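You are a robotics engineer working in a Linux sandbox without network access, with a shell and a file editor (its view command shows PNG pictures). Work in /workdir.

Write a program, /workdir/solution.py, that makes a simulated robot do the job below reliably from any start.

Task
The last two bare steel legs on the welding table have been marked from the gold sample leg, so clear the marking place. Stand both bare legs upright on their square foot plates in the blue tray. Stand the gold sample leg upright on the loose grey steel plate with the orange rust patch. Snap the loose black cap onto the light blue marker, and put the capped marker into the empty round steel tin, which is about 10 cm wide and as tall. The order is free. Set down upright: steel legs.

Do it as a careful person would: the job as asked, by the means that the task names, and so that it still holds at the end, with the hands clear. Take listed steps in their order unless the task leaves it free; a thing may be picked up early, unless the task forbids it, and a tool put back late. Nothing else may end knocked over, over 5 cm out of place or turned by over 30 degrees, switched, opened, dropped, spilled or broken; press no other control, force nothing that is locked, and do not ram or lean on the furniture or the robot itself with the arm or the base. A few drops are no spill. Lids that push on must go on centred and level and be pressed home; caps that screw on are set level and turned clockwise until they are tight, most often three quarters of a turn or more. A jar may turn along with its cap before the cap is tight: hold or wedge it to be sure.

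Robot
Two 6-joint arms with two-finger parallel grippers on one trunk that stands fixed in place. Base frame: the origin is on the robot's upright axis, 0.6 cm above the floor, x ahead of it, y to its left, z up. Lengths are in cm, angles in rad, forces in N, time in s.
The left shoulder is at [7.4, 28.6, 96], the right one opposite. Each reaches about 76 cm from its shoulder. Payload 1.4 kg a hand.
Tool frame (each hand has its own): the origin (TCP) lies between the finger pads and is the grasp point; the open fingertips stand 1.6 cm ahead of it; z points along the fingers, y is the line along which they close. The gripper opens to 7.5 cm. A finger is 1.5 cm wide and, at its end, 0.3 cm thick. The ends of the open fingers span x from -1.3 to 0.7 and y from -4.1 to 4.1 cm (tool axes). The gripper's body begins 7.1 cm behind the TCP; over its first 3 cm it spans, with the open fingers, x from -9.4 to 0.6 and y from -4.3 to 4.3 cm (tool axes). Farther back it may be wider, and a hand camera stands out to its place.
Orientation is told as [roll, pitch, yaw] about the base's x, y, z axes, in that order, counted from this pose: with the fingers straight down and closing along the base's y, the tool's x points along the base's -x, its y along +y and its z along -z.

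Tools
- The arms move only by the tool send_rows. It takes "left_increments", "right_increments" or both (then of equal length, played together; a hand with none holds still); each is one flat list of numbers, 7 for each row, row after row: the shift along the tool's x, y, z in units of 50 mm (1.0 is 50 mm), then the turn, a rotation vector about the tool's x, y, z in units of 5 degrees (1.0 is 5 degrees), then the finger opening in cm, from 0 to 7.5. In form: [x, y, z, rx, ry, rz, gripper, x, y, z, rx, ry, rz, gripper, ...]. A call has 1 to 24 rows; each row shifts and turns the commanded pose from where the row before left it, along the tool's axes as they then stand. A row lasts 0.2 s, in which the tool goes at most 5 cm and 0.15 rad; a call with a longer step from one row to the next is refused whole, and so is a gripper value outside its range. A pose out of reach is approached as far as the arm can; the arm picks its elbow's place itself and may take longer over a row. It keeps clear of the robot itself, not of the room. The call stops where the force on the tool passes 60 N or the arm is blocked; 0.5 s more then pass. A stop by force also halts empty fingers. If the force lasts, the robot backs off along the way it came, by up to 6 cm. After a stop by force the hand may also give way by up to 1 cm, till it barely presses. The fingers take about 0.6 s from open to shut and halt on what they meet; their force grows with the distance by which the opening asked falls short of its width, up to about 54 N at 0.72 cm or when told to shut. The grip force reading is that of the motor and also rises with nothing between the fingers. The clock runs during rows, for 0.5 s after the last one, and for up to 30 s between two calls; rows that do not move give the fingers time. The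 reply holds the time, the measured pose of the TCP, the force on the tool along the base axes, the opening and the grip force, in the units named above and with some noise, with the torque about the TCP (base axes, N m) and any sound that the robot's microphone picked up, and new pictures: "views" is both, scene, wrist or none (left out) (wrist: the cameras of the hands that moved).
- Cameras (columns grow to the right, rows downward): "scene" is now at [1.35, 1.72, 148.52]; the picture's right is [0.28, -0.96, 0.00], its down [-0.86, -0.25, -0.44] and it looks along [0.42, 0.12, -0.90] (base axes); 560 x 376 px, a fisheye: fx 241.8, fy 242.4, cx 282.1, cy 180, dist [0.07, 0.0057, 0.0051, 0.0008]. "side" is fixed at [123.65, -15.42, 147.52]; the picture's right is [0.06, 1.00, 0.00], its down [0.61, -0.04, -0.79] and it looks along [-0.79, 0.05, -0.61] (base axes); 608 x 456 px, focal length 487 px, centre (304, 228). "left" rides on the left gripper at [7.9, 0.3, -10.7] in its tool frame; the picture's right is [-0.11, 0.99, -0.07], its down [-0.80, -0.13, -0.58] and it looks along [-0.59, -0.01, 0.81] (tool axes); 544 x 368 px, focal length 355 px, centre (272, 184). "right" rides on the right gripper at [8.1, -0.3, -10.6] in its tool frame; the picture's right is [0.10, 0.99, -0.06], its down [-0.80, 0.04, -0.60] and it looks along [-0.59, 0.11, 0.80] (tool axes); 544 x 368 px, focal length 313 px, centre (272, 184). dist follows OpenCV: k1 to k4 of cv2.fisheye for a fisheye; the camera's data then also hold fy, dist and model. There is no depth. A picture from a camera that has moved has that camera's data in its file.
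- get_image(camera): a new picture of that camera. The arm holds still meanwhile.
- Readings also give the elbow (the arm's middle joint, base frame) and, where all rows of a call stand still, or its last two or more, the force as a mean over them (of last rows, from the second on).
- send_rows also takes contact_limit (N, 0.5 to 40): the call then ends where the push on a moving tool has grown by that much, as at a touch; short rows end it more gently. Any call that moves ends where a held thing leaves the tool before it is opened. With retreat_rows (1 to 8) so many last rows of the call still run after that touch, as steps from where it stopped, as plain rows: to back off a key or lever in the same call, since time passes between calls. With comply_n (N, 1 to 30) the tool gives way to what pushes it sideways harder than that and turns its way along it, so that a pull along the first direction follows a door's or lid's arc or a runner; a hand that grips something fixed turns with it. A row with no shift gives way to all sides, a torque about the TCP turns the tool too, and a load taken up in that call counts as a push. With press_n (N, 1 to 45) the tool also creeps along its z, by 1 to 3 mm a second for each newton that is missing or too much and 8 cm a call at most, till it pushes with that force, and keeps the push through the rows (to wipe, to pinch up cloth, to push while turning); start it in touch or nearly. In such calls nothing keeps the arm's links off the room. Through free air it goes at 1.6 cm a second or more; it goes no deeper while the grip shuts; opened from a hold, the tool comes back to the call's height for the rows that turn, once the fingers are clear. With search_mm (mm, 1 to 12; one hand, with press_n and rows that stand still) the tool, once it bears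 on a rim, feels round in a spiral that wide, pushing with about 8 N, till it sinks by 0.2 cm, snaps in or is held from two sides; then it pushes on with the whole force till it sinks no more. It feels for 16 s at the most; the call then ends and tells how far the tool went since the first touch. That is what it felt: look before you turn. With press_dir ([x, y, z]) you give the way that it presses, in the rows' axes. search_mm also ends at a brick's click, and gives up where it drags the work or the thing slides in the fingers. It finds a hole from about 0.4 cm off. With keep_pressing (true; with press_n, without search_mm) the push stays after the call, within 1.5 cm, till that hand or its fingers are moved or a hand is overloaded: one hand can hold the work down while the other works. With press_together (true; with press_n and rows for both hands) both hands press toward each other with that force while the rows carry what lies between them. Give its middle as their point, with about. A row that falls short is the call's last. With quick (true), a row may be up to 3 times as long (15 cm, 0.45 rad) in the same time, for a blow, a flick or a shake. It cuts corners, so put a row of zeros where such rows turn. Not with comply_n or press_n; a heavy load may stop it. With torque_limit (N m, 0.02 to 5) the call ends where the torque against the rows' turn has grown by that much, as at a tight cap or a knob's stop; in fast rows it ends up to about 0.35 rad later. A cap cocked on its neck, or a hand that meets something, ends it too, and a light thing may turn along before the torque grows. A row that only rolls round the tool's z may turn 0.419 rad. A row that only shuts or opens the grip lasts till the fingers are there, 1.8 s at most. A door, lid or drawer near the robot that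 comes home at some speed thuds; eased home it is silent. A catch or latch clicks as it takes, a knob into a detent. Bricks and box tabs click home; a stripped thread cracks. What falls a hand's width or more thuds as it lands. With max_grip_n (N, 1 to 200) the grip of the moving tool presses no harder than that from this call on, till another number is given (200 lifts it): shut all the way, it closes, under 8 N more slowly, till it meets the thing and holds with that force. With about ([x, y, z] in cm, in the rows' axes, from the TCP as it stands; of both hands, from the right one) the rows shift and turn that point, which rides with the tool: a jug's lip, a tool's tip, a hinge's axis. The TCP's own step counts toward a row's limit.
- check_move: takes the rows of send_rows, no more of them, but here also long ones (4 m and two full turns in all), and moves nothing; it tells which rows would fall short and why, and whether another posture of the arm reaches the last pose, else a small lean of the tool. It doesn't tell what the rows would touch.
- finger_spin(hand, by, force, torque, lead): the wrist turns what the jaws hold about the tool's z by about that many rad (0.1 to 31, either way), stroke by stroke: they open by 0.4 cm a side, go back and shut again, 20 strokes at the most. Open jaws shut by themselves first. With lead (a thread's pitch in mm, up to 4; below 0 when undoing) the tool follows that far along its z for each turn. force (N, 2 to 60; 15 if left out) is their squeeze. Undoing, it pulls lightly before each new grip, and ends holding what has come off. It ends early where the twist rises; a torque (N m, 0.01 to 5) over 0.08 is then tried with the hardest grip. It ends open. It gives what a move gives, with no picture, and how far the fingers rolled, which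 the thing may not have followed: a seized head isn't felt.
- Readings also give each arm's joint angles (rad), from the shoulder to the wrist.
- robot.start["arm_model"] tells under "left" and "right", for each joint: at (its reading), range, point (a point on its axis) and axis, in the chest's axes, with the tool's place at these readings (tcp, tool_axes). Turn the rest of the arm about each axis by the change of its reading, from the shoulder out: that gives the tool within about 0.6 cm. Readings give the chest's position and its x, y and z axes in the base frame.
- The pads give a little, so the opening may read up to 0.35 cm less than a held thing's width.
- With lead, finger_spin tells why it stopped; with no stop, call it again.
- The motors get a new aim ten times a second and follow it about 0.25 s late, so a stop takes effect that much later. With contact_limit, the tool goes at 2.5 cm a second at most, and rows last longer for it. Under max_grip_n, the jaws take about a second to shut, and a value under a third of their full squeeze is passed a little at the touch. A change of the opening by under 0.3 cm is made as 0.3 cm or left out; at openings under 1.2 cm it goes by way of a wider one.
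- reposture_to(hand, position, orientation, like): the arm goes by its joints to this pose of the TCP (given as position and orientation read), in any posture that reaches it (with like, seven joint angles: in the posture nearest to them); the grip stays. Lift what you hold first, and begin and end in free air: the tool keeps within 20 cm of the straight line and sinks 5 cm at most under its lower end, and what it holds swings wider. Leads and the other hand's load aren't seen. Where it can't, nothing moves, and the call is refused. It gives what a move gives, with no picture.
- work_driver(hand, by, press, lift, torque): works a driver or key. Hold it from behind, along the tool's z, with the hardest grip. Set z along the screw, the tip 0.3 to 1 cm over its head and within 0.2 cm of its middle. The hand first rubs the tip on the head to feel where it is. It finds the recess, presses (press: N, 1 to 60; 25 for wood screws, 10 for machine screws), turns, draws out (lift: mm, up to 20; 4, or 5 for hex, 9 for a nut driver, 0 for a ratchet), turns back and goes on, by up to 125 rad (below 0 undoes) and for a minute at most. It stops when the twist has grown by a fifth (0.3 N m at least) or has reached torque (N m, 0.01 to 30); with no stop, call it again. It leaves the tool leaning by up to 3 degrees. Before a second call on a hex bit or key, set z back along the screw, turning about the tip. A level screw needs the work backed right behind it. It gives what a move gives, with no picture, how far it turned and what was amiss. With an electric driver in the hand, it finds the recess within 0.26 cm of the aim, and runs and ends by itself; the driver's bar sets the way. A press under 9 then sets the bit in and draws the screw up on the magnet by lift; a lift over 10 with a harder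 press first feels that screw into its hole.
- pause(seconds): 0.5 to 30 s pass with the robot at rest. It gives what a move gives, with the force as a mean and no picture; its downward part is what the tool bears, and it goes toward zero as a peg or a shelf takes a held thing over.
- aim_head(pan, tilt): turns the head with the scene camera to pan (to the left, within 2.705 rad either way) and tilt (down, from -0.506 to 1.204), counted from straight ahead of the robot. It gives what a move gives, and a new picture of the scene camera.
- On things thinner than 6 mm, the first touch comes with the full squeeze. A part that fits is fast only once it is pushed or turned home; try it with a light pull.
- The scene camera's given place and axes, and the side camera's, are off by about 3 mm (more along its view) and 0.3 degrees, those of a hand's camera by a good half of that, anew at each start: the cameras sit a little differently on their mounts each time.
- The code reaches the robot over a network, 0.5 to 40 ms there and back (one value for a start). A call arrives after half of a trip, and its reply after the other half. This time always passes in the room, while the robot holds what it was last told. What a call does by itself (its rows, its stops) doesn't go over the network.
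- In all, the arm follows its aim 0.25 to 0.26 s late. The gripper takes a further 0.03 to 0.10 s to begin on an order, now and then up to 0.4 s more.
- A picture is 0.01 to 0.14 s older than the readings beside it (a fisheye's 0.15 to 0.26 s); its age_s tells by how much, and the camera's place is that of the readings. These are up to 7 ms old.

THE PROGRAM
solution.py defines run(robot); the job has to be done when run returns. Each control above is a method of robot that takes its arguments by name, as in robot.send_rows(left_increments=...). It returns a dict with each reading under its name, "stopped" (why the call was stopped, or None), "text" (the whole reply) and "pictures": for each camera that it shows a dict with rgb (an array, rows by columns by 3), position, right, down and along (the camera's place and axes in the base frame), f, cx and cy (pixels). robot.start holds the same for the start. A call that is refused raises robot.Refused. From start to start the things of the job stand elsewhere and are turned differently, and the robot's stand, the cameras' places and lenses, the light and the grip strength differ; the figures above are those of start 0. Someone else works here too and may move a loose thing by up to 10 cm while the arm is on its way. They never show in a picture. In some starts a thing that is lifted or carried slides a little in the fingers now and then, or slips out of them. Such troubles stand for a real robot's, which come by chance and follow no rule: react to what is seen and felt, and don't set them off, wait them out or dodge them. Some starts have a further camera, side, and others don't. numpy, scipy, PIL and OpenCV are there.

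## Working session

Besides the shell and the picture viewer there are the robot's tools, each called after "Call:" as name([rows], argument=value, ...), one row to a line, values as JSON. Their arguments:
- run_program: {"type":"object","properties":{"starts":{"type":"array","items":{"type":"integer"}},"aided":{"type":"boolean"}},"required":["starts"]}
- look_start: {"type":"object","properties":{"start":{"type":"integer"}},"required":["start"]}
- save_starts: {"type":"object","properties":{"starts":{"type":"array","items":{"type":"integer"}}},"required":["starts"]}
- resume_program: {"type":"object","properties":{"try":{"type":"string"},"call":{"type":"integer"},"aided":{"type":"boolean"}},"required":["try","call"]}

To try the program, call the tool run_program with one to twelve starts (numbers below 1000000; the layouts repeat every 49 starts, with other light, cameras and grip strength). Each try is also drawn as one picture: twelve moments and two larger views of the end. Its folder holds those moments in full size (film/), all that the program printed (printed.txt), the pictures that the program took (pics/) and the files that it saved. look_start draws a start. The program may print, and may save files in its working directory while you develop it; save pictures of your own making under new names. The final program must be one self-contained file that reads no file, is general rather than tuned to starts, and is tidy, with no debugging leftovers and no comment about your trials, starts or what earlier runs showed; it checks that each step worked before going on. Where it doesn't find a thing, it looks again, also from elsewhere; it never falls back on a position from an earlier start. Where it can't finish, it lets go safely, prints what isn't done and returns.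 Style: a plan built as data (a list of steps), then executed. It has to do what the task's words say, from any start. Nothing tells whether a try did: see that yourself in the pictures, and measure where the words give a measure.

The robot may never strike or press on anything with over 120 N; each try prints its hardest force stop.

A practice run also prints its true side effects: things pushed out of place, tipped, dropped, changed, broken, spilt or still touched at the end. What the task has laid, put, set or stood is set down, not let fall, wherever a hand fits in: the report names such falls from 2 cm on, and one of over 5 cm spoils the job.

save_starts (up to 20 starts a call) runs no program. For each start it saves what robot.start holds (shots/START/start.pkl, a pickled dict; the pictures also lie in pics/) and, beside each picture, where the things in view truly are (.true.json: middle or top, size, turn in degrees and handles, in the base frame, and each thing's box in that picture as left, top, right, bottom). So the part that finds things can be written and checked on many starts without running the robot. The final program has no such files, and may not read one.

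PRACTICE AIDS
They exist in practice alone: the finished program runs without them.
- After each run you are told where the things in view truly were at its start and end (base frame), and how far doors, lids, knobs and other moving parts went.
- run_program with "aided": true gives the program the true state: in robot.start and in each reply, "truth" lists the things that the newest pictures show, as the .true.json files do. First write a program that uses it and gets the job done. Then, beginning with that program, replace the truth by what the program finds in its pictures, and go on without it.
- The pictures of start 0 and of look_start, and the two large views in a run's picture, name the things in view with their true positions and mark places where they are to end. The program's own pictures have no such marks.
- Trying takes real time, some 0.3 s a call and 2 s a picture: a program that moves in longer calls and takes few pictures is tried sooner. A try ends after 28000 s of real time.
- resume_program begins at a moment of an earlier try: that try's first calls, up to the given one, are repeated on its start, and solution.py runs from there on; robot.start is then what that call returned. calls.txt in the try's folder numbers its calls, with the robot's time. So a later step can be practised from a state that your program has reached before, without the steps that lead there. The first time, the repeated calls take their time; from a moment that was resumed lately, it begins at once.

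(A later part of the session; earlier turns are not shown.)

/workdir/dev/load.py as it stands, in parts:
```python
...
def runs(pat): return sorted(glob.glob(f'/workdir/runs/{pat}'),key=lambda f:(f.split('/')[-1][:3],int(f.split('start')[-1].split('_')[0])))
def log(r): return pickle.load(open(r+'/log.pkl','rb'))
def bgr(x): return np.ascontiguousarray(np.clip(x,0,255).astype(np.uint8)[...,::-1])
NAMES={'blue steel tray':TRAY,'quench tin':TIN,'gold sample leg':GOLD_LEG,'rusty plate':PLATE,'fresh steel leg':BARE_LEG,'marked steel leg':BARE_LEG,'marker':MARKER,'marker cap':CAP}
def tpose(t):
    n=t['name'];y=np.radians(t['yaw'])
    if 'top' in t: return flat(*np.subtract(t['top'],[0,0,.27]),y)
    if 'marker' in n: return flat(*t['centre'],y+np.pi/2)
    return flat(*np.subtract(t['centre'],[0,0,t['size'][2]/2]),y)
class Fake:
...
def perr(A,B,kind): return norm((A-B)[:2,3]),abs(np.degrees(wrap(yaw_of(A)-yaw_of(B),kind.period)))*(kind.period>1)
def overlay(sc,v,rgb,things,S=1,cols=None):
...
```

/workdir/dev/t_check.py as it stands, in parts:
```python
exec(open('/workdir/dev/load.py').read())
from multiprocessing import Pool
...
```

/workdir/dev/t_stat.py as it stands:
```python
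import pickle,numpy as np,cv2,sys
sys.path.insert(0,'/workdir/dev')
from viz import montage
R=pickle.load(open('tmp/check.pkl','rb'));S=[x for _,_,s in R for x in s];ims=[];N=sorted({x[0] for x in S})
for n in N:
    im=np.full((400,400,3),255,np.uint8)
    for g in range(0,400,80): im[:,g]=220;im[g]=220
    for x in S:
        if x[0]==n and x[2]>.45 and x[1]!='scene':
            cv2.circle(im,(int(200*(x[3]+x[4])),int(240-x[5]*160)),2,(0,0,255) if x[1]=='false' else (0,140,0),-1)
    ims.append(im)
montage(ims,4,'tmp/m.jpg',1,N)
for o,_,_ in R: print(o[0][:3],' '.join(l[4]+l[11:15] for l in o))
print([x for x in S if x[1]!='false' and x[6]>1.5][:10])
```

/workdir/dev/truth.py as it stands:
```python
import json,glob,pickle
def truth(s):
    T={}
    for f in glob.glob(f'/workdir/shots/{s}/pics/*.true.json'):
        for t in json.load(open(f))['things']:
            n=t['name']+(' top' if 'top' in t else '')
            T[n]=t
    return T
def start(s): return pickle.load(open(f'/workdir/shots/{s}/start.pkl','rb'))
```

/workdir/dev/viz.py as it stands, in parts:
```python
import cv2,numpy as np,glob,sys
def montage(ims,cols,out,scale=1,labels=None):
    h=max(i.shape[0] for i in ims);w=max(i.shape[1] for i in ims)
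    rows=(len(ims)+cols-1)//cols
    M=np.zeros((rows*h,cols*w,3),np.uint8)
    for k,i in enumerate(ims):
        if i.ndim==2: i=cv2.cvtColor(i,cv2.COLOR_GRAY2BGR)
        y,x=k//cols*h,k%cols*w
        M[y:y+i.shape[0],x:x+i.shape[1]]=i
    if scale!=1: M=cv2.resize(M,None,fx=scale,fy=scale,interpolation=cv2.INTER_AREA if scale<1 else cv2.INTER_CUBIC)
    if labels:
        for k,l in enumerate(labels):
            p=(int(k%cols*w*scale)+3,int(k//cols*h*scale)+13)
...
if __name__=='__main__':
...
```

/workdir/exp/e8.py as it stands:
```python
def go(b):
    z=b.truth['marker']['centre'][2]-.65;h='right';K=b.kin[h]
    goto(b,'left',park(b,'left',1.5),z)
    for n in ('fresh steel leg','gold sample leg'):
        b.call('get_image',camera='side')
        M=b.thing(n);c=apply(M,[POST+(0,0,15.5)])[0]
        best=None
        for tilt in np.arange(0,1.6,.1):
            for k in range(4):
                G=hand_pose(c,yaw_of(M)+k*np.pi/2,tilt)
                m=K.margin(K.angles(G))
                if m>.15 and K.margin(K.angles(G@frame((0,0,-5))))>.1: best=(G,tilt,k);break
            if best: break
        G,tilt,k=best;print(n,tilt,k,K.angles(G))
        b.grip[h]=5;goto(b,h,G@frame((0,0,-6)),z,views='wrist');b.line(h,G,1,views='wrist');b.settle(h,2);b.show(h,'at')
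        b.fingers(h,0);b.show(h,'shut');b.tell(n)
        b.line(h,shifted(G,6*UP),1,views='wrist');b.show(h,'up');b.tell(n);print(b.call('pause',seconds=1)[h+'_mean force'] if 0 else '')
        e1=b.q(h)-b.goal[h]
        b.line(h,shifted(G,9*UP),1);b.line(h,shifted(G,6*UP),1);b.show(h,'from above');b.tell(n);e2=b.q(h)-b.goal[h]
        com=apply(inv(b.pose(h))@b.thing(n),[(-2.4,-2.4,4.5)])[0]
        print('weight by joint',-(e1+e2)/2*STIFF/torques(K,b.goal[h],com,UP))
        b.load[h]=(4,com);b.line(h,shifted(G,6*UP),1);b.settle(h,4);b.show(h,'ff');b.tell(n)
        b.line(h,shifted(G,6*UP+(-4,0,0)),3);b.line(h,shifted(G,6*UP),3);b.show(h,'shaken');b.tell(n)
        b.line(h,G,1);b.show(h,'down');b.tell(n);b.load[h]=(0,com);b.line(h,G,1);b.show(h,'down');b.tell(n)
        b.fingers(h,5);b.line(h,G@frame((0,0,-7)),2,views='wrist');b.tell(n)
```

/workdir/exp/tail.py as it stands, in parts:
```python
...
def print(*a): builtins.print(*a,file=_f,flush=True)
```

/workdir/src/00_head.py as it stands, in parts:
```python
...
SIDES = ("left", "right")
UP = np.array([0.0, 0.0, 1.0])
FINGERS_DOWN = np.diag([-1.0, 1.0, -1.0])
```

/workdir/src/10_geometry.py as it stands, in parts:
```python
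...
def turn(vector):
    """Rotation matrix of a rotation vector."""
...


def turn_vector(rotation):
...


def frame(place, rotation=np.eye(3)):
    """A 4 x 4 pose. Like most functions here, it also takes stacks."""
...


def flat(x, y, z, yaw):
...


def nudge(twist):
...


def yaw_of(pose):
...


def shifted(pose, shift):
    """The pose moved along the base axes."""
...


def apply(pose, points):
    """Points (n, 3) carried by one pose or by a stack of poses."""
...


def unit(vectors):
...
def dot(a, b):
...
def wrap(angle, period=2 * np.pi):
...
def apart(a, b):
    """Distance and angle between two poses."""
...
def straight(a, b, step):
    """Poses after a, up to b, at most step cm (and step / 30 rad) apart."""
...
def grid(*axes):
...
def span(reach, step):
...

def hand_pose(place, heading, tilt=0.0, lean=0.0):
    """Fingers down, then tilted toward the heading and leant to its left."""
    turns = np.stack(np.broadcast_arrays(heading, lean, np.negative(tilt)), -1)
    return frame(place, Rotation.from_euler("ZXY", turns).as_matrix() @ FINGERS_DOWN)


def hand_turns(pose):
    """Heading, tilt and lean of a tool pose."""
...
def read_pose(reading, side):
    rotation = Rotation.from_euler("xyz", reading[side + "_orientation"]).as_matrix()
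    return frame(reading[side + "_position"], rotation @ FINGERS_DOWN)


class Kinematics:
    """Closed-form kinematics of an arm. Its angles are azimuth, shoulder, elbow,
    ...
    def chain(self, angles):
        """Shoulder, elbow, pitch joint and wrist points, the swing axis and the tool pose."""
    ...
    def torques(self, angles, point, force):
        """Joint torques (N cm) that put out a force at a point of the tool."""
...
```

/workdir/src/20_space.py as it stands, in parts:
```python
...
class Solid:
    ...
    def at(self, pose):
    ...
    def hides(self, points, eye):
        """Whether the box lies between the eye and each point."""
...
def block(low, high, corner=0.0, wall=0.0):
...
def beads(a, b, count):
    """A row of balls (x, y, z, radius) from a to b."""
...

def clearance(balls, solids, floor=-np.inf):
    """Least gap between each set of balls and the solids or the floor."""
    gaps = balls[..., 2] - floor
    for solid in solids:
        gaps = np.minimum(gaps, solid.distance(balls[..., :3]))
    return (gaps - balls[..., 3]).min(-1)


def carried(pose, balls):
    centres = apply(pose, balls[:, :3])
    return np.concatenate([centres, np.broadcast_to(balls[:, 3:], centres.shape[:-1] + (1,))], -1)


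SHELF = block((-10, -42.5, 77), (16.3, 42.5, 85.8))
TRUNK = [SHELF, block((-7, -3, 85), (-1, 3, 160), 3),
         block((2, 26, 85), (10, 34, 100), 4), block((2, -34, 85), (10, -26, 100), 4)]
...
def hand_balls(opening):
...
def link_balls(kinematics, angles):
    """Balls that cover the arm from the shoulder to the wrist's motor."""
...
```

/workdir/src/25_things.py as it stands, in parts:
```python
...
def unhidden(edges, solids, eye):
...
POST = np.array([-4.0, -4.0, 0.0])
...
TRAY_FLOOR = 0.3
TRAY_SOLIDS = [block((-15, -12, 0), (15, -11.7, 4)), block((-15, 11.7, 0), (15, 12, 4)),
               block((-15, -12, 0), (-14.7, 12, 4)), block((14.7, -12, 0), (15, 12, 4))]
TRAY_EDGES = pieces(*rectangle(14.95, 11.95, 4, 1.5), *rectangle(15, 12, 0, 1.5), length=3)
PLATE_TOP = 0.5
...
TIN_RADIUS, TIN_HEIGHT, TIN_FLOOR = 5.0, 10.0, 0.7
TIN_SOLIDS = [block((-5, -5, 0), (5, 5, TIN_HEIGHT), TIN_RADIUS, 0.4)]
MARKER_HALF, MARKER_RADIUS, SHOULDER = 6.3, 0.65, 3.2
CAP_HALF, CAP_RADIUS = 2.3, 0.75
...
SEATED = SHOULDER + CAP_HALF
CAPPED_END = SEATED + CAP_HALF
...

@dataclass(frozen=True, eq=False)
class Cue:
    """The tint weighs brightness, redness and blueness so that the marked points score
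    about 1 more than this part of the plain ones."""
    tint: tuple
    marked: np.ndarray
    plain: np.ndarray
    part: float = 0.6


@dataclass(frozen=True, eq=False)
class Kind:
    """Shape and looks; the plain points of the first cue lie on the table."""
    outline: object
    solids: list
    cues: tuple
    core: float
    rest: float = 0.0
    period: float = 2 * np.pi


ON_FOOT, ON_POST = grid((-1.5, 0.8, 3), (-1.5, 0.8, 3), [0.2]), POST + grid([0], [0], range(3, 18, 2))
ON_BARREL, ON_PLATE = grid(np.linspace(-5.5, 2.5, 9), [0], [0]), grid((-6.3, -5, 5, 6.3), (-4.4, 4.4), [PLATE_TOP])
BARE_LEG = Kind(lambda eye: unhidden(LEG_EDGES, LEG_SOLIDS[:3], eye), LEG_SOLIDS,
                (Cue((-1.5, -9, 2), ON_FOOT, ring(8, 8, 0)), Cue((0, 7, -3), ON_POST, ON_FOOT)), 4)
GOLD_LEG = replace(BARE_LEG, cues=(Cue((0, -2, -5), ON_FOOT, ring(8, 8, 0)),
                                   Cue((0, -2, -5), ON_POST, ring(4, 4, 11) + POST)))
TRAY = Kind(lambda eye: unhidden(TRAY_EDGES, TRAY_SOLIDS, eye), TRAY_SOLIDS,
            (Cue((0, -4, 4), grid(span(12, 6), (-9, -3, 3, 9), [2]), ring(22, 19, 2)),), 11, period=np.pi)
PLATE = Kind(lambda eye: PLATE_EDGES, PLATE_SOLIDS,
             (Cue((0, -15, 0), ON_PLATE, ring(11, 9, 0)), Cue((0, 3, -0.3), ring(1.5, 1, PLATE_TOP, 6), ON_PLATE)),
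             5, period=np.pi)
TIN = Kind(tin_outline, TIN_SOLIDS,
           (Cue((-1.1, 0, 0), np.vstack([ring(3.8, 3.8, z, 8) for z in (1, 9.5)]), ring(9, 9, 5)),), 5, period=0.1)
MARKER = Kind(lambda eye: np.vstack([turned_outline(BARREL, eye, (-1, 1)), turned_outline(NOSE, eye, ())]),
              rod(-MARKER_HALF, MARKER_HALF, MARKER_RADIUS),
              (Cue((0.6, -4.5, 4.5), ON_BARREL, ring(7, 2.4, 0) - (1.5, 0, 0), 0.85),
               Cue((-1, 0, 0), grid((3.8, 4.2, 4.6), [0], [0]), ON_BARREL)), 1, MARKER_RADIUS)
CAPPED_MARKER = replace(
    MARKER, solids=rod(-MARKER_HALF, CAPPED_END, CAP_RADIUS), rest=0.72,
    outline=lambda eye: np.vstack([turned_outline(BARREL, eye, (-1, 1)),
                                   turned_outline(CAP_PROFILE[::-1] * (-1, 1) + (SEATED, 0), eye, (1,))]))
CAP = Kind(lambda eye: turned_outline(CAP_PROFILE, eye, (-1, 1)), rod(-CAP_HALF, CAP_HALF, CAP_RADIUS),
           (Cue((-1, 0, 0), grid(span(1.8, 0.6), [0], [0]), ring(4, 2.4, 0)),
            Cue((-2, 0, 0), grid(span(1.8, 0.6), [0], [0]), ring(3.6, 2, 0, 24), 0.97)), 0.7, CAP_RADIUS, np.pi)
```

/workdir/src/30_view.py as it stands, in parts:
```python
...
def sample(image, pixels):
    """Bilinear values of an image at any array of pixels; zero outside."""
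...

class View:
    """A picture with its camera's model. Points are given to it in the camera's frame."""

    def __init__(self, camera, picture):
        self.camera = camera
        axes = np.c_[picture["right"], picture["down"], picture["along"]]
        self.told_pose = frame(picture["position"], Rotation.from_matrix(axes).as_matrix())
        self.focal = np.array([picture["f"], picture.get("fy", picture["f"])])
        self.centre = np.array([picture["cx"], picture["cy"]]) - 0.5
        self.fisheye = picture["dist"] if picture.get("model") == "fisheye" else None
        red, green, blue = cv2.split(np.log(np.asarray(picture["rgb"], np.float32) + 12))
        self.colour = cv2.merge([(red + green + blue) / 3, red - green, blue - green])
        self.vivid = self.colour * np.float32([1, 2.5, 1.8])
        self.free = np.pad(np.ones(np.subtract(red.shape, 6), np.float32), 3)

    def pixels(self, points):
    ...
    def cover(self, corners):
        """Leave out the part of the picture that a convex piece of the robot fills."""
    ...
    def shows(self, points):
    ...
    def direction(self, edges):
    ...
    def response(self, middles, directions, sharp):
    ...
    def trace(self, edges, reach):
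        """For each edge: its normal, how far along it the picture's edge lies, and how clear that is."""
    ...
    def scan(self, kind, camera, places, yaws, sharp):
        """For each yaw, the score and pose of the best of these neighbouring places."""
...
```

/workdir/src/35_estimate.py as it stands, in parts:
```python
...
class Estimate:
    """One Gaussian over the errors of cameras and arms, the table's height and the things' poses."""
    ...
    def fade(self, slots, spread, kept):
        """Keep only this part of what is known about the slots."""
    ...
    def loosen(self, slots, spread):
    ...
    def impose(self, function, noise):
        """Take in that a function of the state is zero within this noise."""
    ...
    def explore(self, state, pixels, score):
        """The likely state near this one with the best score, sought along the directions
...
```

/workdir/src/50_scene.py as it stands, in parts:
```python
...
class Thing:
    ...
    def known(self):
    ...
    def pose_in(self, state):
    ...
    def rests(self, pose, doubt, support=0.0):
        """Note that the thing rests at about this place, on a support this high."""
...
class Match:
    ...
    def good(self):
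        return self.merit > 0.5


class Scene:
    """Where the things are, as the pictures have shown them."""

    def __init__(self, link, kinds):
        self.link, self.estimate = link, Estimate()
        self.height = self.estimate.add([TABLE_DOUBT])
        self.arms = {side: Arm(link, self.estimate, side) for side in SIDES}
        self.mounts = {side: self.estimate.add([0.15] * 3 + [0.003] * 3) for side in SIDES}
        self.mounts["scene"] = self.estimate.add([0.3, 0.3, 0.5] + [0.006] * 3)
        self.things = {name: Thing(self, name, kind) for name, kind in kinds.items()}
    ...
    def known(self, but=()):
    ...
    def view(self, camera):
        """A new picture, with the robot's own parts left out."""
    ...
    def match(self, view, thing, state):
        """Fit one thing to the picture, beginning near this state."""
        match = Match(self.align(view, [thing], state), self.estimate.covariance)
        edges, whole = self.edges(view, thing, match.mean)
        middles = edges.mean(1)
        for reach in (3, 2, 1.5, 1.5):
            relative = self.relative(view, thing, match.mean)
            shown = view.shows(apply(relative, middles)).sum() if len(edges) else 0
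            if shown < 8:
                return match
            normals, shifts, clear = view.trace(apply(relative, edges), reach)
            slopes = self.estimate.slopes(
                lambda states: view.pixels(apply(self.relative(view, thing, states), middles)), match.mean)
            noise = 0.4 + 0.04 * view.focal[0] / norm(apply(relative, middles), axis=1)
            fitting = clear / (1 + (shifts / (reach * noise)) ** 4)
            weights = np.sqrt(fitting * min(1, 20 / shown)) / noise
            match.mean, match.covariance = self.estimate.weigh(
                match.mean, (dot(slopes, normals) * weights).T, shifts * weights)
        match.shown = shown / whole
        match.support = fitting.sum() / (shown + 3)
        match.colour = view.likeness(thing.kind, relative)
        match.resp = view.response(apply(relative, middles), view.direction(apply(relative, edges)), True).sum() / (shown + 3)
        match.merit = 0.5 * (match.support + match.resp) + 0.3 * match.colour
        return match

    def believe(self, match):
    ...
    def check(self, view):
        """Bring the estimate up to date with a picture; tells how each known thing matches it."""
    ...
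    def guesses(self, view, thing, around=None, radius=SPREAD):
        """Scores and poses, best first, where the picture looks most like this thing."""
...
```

View /workdir/tmp/m.jpg

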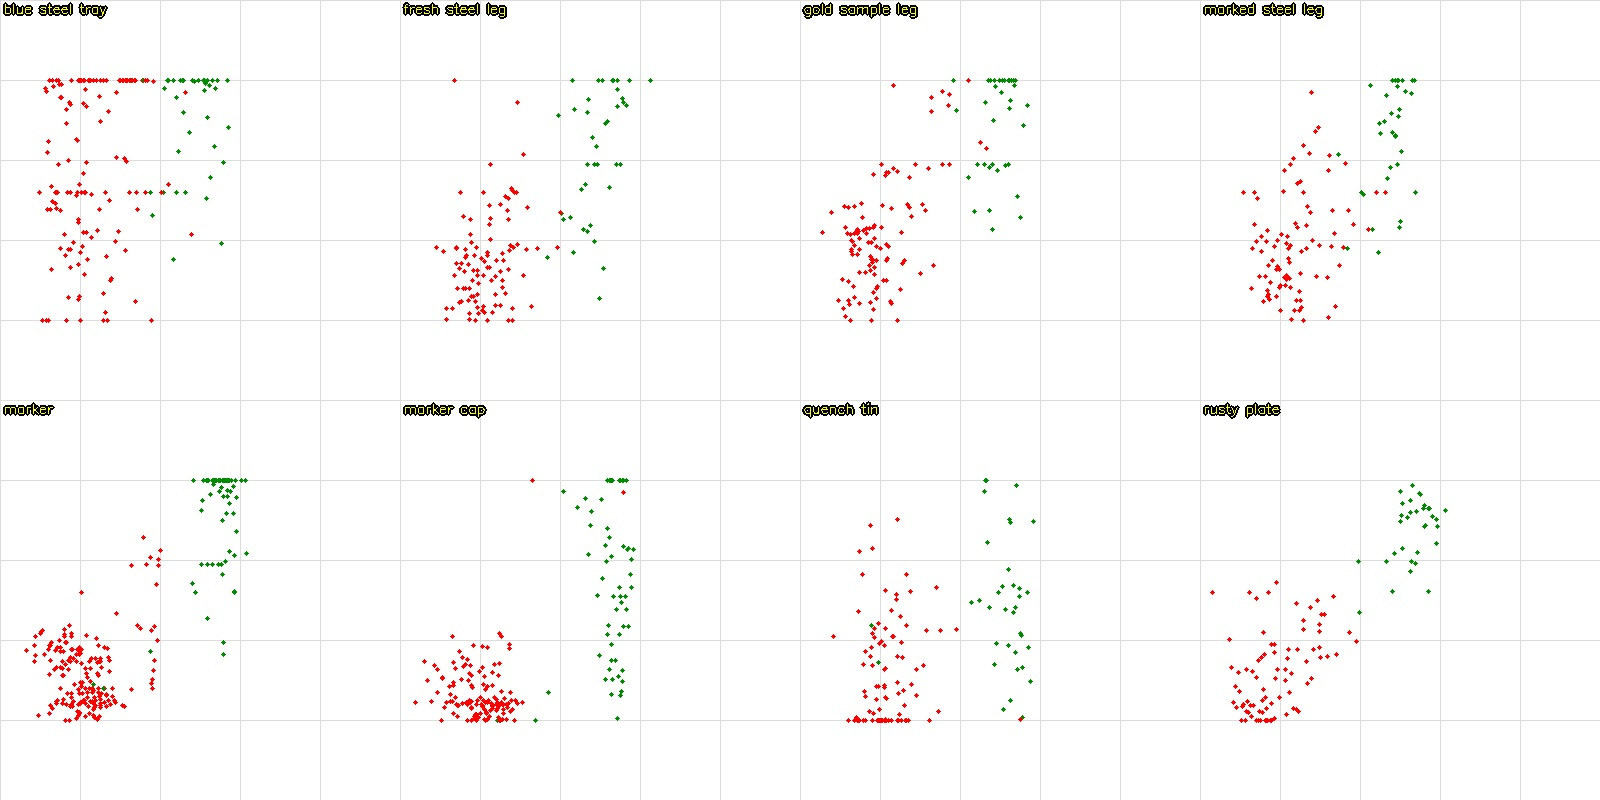

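```bash
cd /workdir && sed -i 's/match.merit = 0.5 \* (match.support + match.resp) + 0.3 \* match.colour/match.merit = 0.5 * (match.support + match.resp) + 0.06 * match.colour/; s/return self.merit > 0.5/return self.merit > 0.43/' src/50_scene.py && cat > dev/t_hfind.py <<'E'
exec(open('/workdir/dev/load.py').read())
from multiprocessing import Pool
cv2.setNumThreads(1)
def one(r):
    L=log(r);s=int(r.split('start')[-1]);rng=np.random.default_rng(s)
    TH={t['name']:tpose(t) for y in [dict(truth=truth(s%49).values())]+[x for n,k,x in L[::-1] if x.get('truth')] for t in y['truth'] if t['name'] in NAMES}
    f=Fake(L[0][2]);sc=Scene(f,NAMES);o=[];ims=[];S=[];c=0
    for n,t in sc.things.items(): t.rests(TH[n]@flat(*rng.normal(size=2)*.5,0,rng.normal()*.06),1);t.sure=True
    for n,k,x in L[1:]:
        f.reading.update(x)
        for cam in x.get('pictures') or {}:
            if cam=='side': continue
            TH.update({t['name']:tpose(t) for t in x['truth'] if t['name'] in NAMES})
            v=sc.view(cam);M=sc.check(v);c+=1
            if cam=='scene' or (s<100 and c%3): continue
            for t in sc.known():
                keep=t.local,sc.estimate.mean.copy(),sc.estimate.covariance.copy()
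                for g,p in sc.guesses(v,t,TH['marker'][:3,3])[:2]:
                    t.rests(p,.4);m=sc.match(v,t,sc.estimate.mean);e=perr(t.pose_in(m.mean),TH[t.name],t.kind)
                    if m.shown:
                        ok=e[0]<2 and e[1]<12
                        S.append((t.name,cam if ok else 'false',m.shown,m.support,m.resp,float(m.colour),*e,s,g))
                        if not ok and m.shown>.6 and m.merit>.46:
                            sc.believe(m);im=overlay(sc,v,x['pictures'][cam]['rgb'],[t]);cv2.putText(im,'%d %s %.2f c%.2f g%.2f'%(s,t.name,m.merit,m.colour,g),(5,350),0,.6,(0,255,255),2);ims.append(im)
                    t.local,sc.estimate.mean,sc.estimate.covariance=keep[0],keep[1].copy(),keep[2].copy()
    return ['%3d            '%s],ims,S
R=Pool(2).map(one,runs('006*')+runs('010*'),1)
pickle.dump(R,open('tmp/check.pkl','wb'))
I=[i for _,I,_ in R for i in I];print(len(I));montage(I[:20],5,'tmp/n.jpg',.65)
E
export OPENBLAS_NUM_THREADS=1; time python3 dev/t_hfind.py; python3 dev/t_stat.py >/dev/null; python3 - <<'E'
import pickle
L=pickle.load(open('/workdir/runs/011_start7/log.pkl','rb'))
print(L[12][2]['text'])
E
```

```text
13
taken/workdir/src/30_view.py:127: RuntimeWarning: Mean of empty slice.
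  scores = (self.response(edges.mean(1) + shifts[:, None], self.direction(edges), sharp).mean(-1)
numpy/_core/_methods.py:136: RuntimeWarning: invalid value encountered in divide
  ret = um.true_divide(
numpy/_core/fromnumeric.py:3860: RuntimeWarning: Mean of empty slice.
  return _methods._mean(a, axis=axis, dtype=dtype,
numpy/_core/fromnumeric.py:3860: RuntimeWarning: Mean of empty slice.
  return _methods._mean(a, axis=axis, dtype=dtype,
numpy/_core/_methods.py:136: RuntimeWarning: invalid value encountered in divide
  ret = um.true_divide(

real	6m3.890s
user	11m51.847s
sys	0m4.794s
```

View /workdir/tmp/m.jpg

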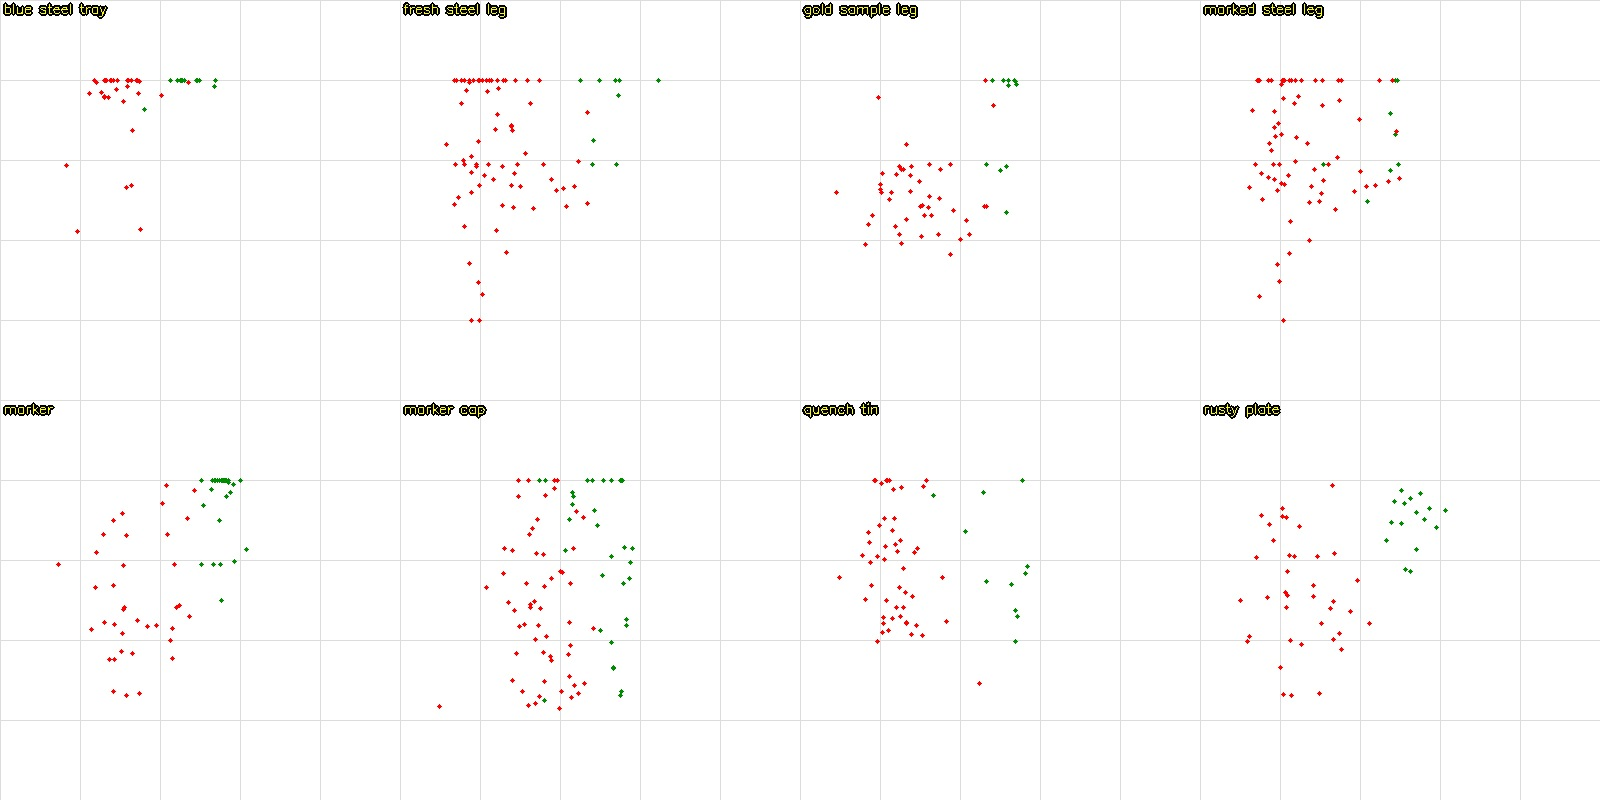

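View /workdir/tmp/n.jpg

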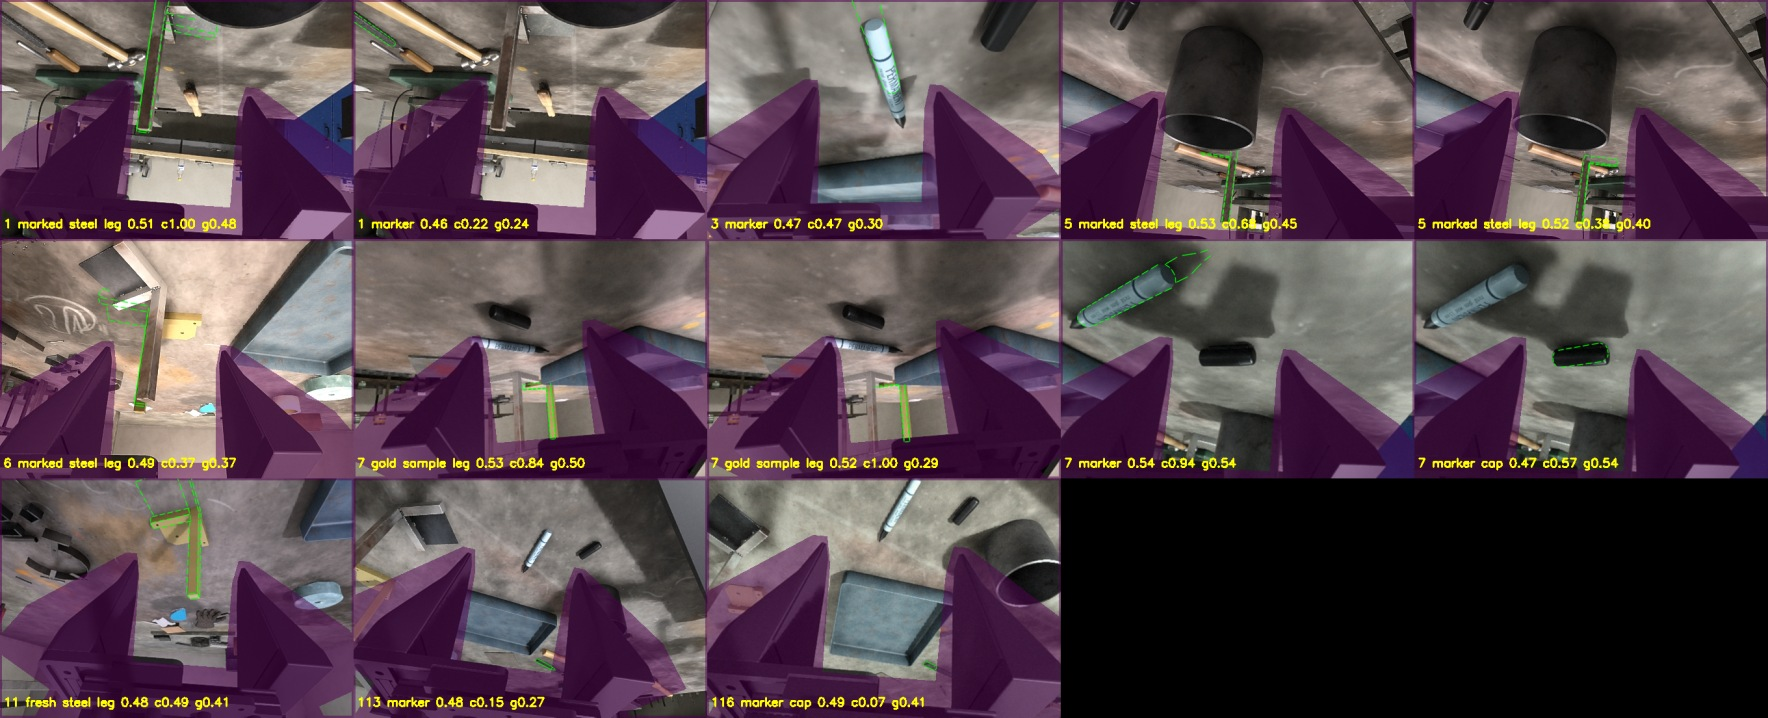

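```bash
cd /workdir && python3 - <<'E'
s=open('src/20_space.py').read()
a=s.index('def clearance(');b=s.index('def carried(')
s=s[:a]+'''def clearance(balls, solids, floor=-np.inf):
    """Least gap between each set of balls and the solids or the floor, up to AMPLE."""
    centres, radii = balls[..., :3], balls[..., 3]
    middles = centres.mean(1)
    sizes = (norm(centres - middles[:, None], axis=-1) + radii).max(1)
    gaps = np.minimum((centres[..., 2] - radii - floor).min(1), AMPLE)
    for solid in solids:
        near = solid.distance(middles) - sizes < gaps
        gaps[near] = np.minimum(gaps[near], (solid.distance(centres[near]) - radii[near]).min(1))
    return gaps


'''+s[b:]
s=s.replace('''@dataclass
class Solid''','''AMPLE = 6.0


@dataclass
class Solid''')
a=s.index('@dataclass\nclass Space')
s=s[:a]+'''@dataclass
class Space:
    """Where one arm, with this opening and load, may go among the solids and over the floor."""
    kinematics: Kinematics
    offsets: np.ndarray
    solids: list
    floor: float
    opening: float
    load: np.ndarray = None

    def margin(self, angles):
        return self.kinematics.margin(angles - self.offsets * (1, 1, 0, 1, 1, 1))

    def room(self, poses, angles):
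        """Clearance of arm, hand and load at each tool pose."""
        parts = [carried(poses, balls) for balls in (hand_balls(self.opening), self.load) if balls is not None]
        shoulder, elbow = (point[:, None] for point in self.kinematics.chain(angles)[0][:2])
        hand = np.concatenate(parts, 1)
        offsets, upper = hand[..., :3] - shoulder, elbow - shoulder
        along = np.clip(dot(offsets, upper) / dot(upper, upper), 0, 1)[..., None]
        own = (norm(offsets - along * upper, axis=-1) - hand[..., 3] - 3.5).min(1)
        parts.append(link_balls(self.kinematics, angles)[:, 3:])
        return np.min([own] + [clearance(balls, self.solids, self.floor) for balls in parts], 0)

    def strain(self, ways):
        """How awkward each row of tool poses is: 0 at best, infinite where it can't be had."""
        strain = np.zeros(len(ways))
        for poses in np.swapaxes(ways, 0, 1):
            able = np.isfinite(strain)
            strain[able] = np.maximum(strain[able], pinch(self.margin(self.kinematics.angles(poses[able])), 0.05, 0.4))
        able = np.isfinite(strain)
        room = [self.room(poses, self.kinematics.angles(poses)) for poses in np.swapaxes(ways[able], 0, 1)]
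        strain[able] += pinch(np.min(room, 0), 0.3, 3.5)
        return strain

    def polar(self, pose):
        """The wrist's reach and azimuth, and the tool's height and turns."""
        x, y, _ = apply(pose, [self.kinematics.wrist])[0] - self.kinematics.base
        heading, tilt, lean = hand_turns(pose)
        azimuth = np.arctan2(y, x)
        return np.array([np.hypot(x, y), azimuth, pose[2, 3], wrap(heading - azimuth), tilt, lean])

    def through(self, stations):
        """Tool poses about 2 cm apart along the polar stations."""
        states = [stations[:1]]
        for a, b in zip(stations, stations[1:]):
            reach, azimuth, rise, heading, tilt, lean = b - a
            length = max(norm([reach, azimuth * max(a[0], b[0]), rise]),
                         28 * norm([azimuth + heading, abs(tilt) + abs(lean)]))
            states.append(np.linspace(a, b, int(length / 2) + 2)[1:])
        reach, azimuth, z, heading, tilt, lean = np.vstack(states).T
        x, y, _ = self.kinematics.base
        poses = hand_pose(np.c_[x + reach * np.cos(azimuth), y + reach * np.sin(azimuth), z],
                          heading + azimuth, tilt, lean)
        return shifted(poses, poses[:, :3, :3] @ self.kinematics.wrist * (-1, -1, 0))

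    def route(self, start, goal, gap, level=False, tries=300):
        """A short way that keeps this gap, as tool poses, or None. A level one keeps the tilt and stays low."""
        ends = np.array([start, goal])
        slack = min(0.03, self.margin(self.kinematics.angles(ends)).min() - 0.02)
        first, last = self.room(ends, self.kinematics.angles(ends))
        a, b = self.polar(start), self.polar(goal)
        chance = np.random.default_rng(0)
        spread = (8, 0.25, 3, 0.6, 0, 0) if level else (8, 0.25, 9, 0.5, 0.4, 0.1)
        detours = chance.normal(size=(tries, 3, 6)) * 0.6 + chance.normal(size=(tries, 1, 6)) * 0.8
        detours *= np.linspace(0, 1.6, tries)[:, None, None] * spread
        detours[..., 2] = abs(detours[..., 2])
        for detour in detours:
            poses = self.through(np.vstack([a, a + np.outer((0.12, 0.5, 0.88), b - a) + detour, b]))
            angles = self.kinematics.angles(poses)
            if self.margin(angles).min() < slack or abs(np.diff(angles, axis=0)).max() > 0.35:
                continue
            growth = 0.07 * gap * np.arange(len(poses))
            needed = np.minimum(gap, np.minimum(first + growth, last + growth[::-1]) - 0.4)
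            if (self.room(poses, angles) >= needed).all():
                return poses[1:]
        return None
'''
open('src/20_space.py','w').write(s)

s=open('src/10_geometry.py').read()
s=s.replace('''def hand_pose(''','''def pinch(margin, least, enough):
    """The cost of a margin: 0 if it is enough, rising to 3 at the least, and infinite below that."""
    return np.where(margin > least, 3 * np.clip((enough - margin) / (enough - least), 0, 1) ** 2, np.inf)


def hand_pose(''')
open('src/10_geometry.py','w').write(s)

s=open('src/25_things.py').read()
s=s.replace('''block((14.7, -12, 0), (15, 12, 4))]''','''block((14.7, -12, 0), (15, 12, 4)),
               block((-15, -12, 0), (15, 12, TRAY_FLOOR))]''')
s=s.replace('''TIN_RADIUS, 0.4)]''','''TIN_RADIUS, 0.4), block((-5, -5, 0), (5, 5, TIN_FLOOR), TIN_RADIUS)]''')
s=s.replace('''@dataclass(frozen=True, eq=False)
class Cue''','''@dataclass(frozen=True, eq=False)
class Grip:
    """How a thing is handled: tool poses in its frame with the cost of each, and balls that cover it."""
    grasps: np.ndarray
    costs: np.ndarray
    opening: float
    balls: np.ndarray
    weight: float = 0.0
    balance: tuple = (0, 0, 0)


def leg_grip():
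    """By the post: square to a face, or at full stretch also askew or with the fingertips."""
    plain = grid(range(4), np.arange(-0.3, 1.55, 0.15), (13.8, 15.6), [0], [0])
    stretched = grid(range(4), (1.35, 1.5), [15.6], (0, -0.2, 0.2, -0.55, 0.55), [0.6])
    face, tilt, height, skew, short = np.vstack([plain, stretched]).T
    grasps = hand_pose(POST + np.outer(height, UP), face * np.pi / 2 + skew, tilt) @ frame(np.outer(-short, UP))
    balls = np.vstack([grid(span(4, 2), span(4, 2), [1], [1]), beads((-4, -4, 3, 1.1), (-4, -4, 16.8, 1.1), 8)])
    return Grip(grasps, 0.7 * abs(tilt - 0.3) + 0.6 * (height > 14) + 6 * short + 12 * abs(skew),
                7.0, balls, 7.5, (-2.4, -2.4, 4.5))


def fingertip_drop(tilt):
    """How far the fingertips reach below the TCP."""
    return 1.55 * np.cos(tilt) + 0.75 * abs(np.sin(tilt))


def rod_grip(start, end, radius, places):
    """From both sides at one of these places, with the fingertips on the table."""
    x, heading, tilt = grid(places, (0, np.pi), np.arange(-0.2, 0.75, 0.15)).T
    behind = (fingertip_drop(tilt) - radius) / np.cos(tilt)
    grasps = hand_pose(np.outer(x, (1, 0, 0)), heading, tilt) @ frame(np.outer(-behind, UP))
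    balls = beads((start + radius, 0, 0, radius), (end - radius, 0, 0, radius), round(end - start))
    return Grip(grasps, abs(tilt - 0.5), 4.0, balls)


@dataclass(frozen=True, eq=False)
class Cue''')
s=s.replace('''    period: float = 2 * np.pi
''','''    period: float = 2 * np.pi
    grip: Grip = None
''')
s=s.replace('ON_POST, ON_FOOT)), 4)','ON_POST, ON_FOOT)), 4, grip=leg_grip())')
s=s.replace('ON_BARREL)), 1, MARKER_RADIUS)','''ON_BARREL)), 1, MARKER_RADIUS,
              grip=rod_grip(-MARKER_HALF, MARKER_HALF, MARKER_RADIUS, [-1]))''')
s=s.replace('''rest=0.72,
''','''rest=0.72,
    grip=rod_grip(-MARKER_HALF, CAPPED_END, 0.72, [SEATED + 0.6, -4.9]),
''')
s=s.replace('0.7, CAP_RADIUS, np.pi)','''0.7, CAP_RADIUS, np.pi,
           rod_grip(-CAP_HALF, CAP_HALF, CAP_RADIUS, [-0.6]))''')
open('src/25_things.py','w').write(s)

s=open('src/30_view.py').read()
s=s.replace('''        self.camera = camera
        axes = np.c_[picture["right"], picture["down"], picture["along"]]
        self.told_pose = frame(picture["position"], Rotation.from_matrix(axes).as_matrix())
''','''        self.camera, self.told_pose = camera, told_pose(picture)
''').replace('''class View:''','''def told_pose(picture):
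    axes = np.c_[picture["right"], picture["down"], picture["along"]]
    return frame(picture["position"], Rotation.from_matrix(axes).as_matrix())


class View:''').replace('''self.direction(edges), sharp).mean(-1)
''','''self.direction(edges), sharp).sum(-1) / max(len(edges), 1)
''')
open('src/30_view.py','w').write(s)
E
cat > src/40_arm.py <<'E'


# ---------------------------------------------------------------- the arms

STIFFNESS = np.array([8000.0, 8000, 8000, 1000, 1000, 1000])  # N cm per rad
FRICTION = np.array([5, 14, 9, 8, 8, 7]) / 1000  # rad by which a joint trails its command
JOINT_ERROR = (0.025, 0.035, 0.045, 0.055, 0.055, 0.05)
DRIFT = (0.15, 0.15, 0.15, 0.007, 0.007, 0.007)
OPEN = 7.5


class Setback(Exception):
    """Something didn't go as it should; the step is begun anew."""


class Link:
    """The robot, with its latest readings and the sounds heard so far."""

    def __init__(self, robot):
        self.robot, self.reading, self.sounds = robot, dict(robot.start), ""

    def call(self, name, **arguments):
        try:
            reply = getattr(self.robot, name)(**arguments)
        except self.robot.Refused as refusal:
            raise Setback(f"{name} was refused: {refusal}") from None
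        self.reading.update(reply)
        self.sounds += str(reply.get("heard") or "")
        return reply


class Arm:
    """One arm. Its poses are true ones: the readings corrected by what the cameras have shown.
    The soft joints are commanded ahead of the goal by their friction and by the force to put out."""

    def __init__(self, link, estimate, side):
        self.link, self.estimate, self.side = link, estimate, side
        self.kinematics = Kinematics(link.reading, side)
        self.command = read_pose(link.reading, side)
        self.camera = inv(self.command) @ told_pose(link.reading["pictures"][side])
        self.goal = self.seen_from = self.angles
        self.opening, self.held = OPEN, None
        self.lift, self.lift_point = 0.0, np.zeros(3)
        self.offsets, self.shift, self.drift = map(estimate.add, (JOINT_ERROR, [0.2] * 3, DRIFT))
        middle = hand_pose(self.kinematics.base + (44, 0, -16), 0, 0.3)
        angles = self.kinematics.angles(middle)
        estimate.impose(lambda state: (self.pose_at(angles, state) - middle)[..., :3, 3], 0.5)

    @property
    def angles(self):
        return self.kinematics.angles(read_pose(self.link.reading, self.side))

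    @property
    def gap(self):
        return self.link.reading[self.side + "_finger_gap"]

    @property
    def pose(self):
        return self.pose_at(self.angles, self.estimate.mean)

    @property
    def aim(self):
        return self.pose_at(self.goal, self.estimate.mean)

    def pose_at(self, angles, state):
        pose = self.kinematics.pose(angles + state[..., self.offsets])
        return shifted(pose, state[..., self.shift]) @ nudge(state[..., self.drift])

    def angles_for(self, poses):
        state = self.estimate.mean
        poses = shifted(poses @ inv(nudge(state[self.drift])), -state[self.shift])
        return self.kinematics.angles(poses) - state[self.offsets]

    def balls(self):
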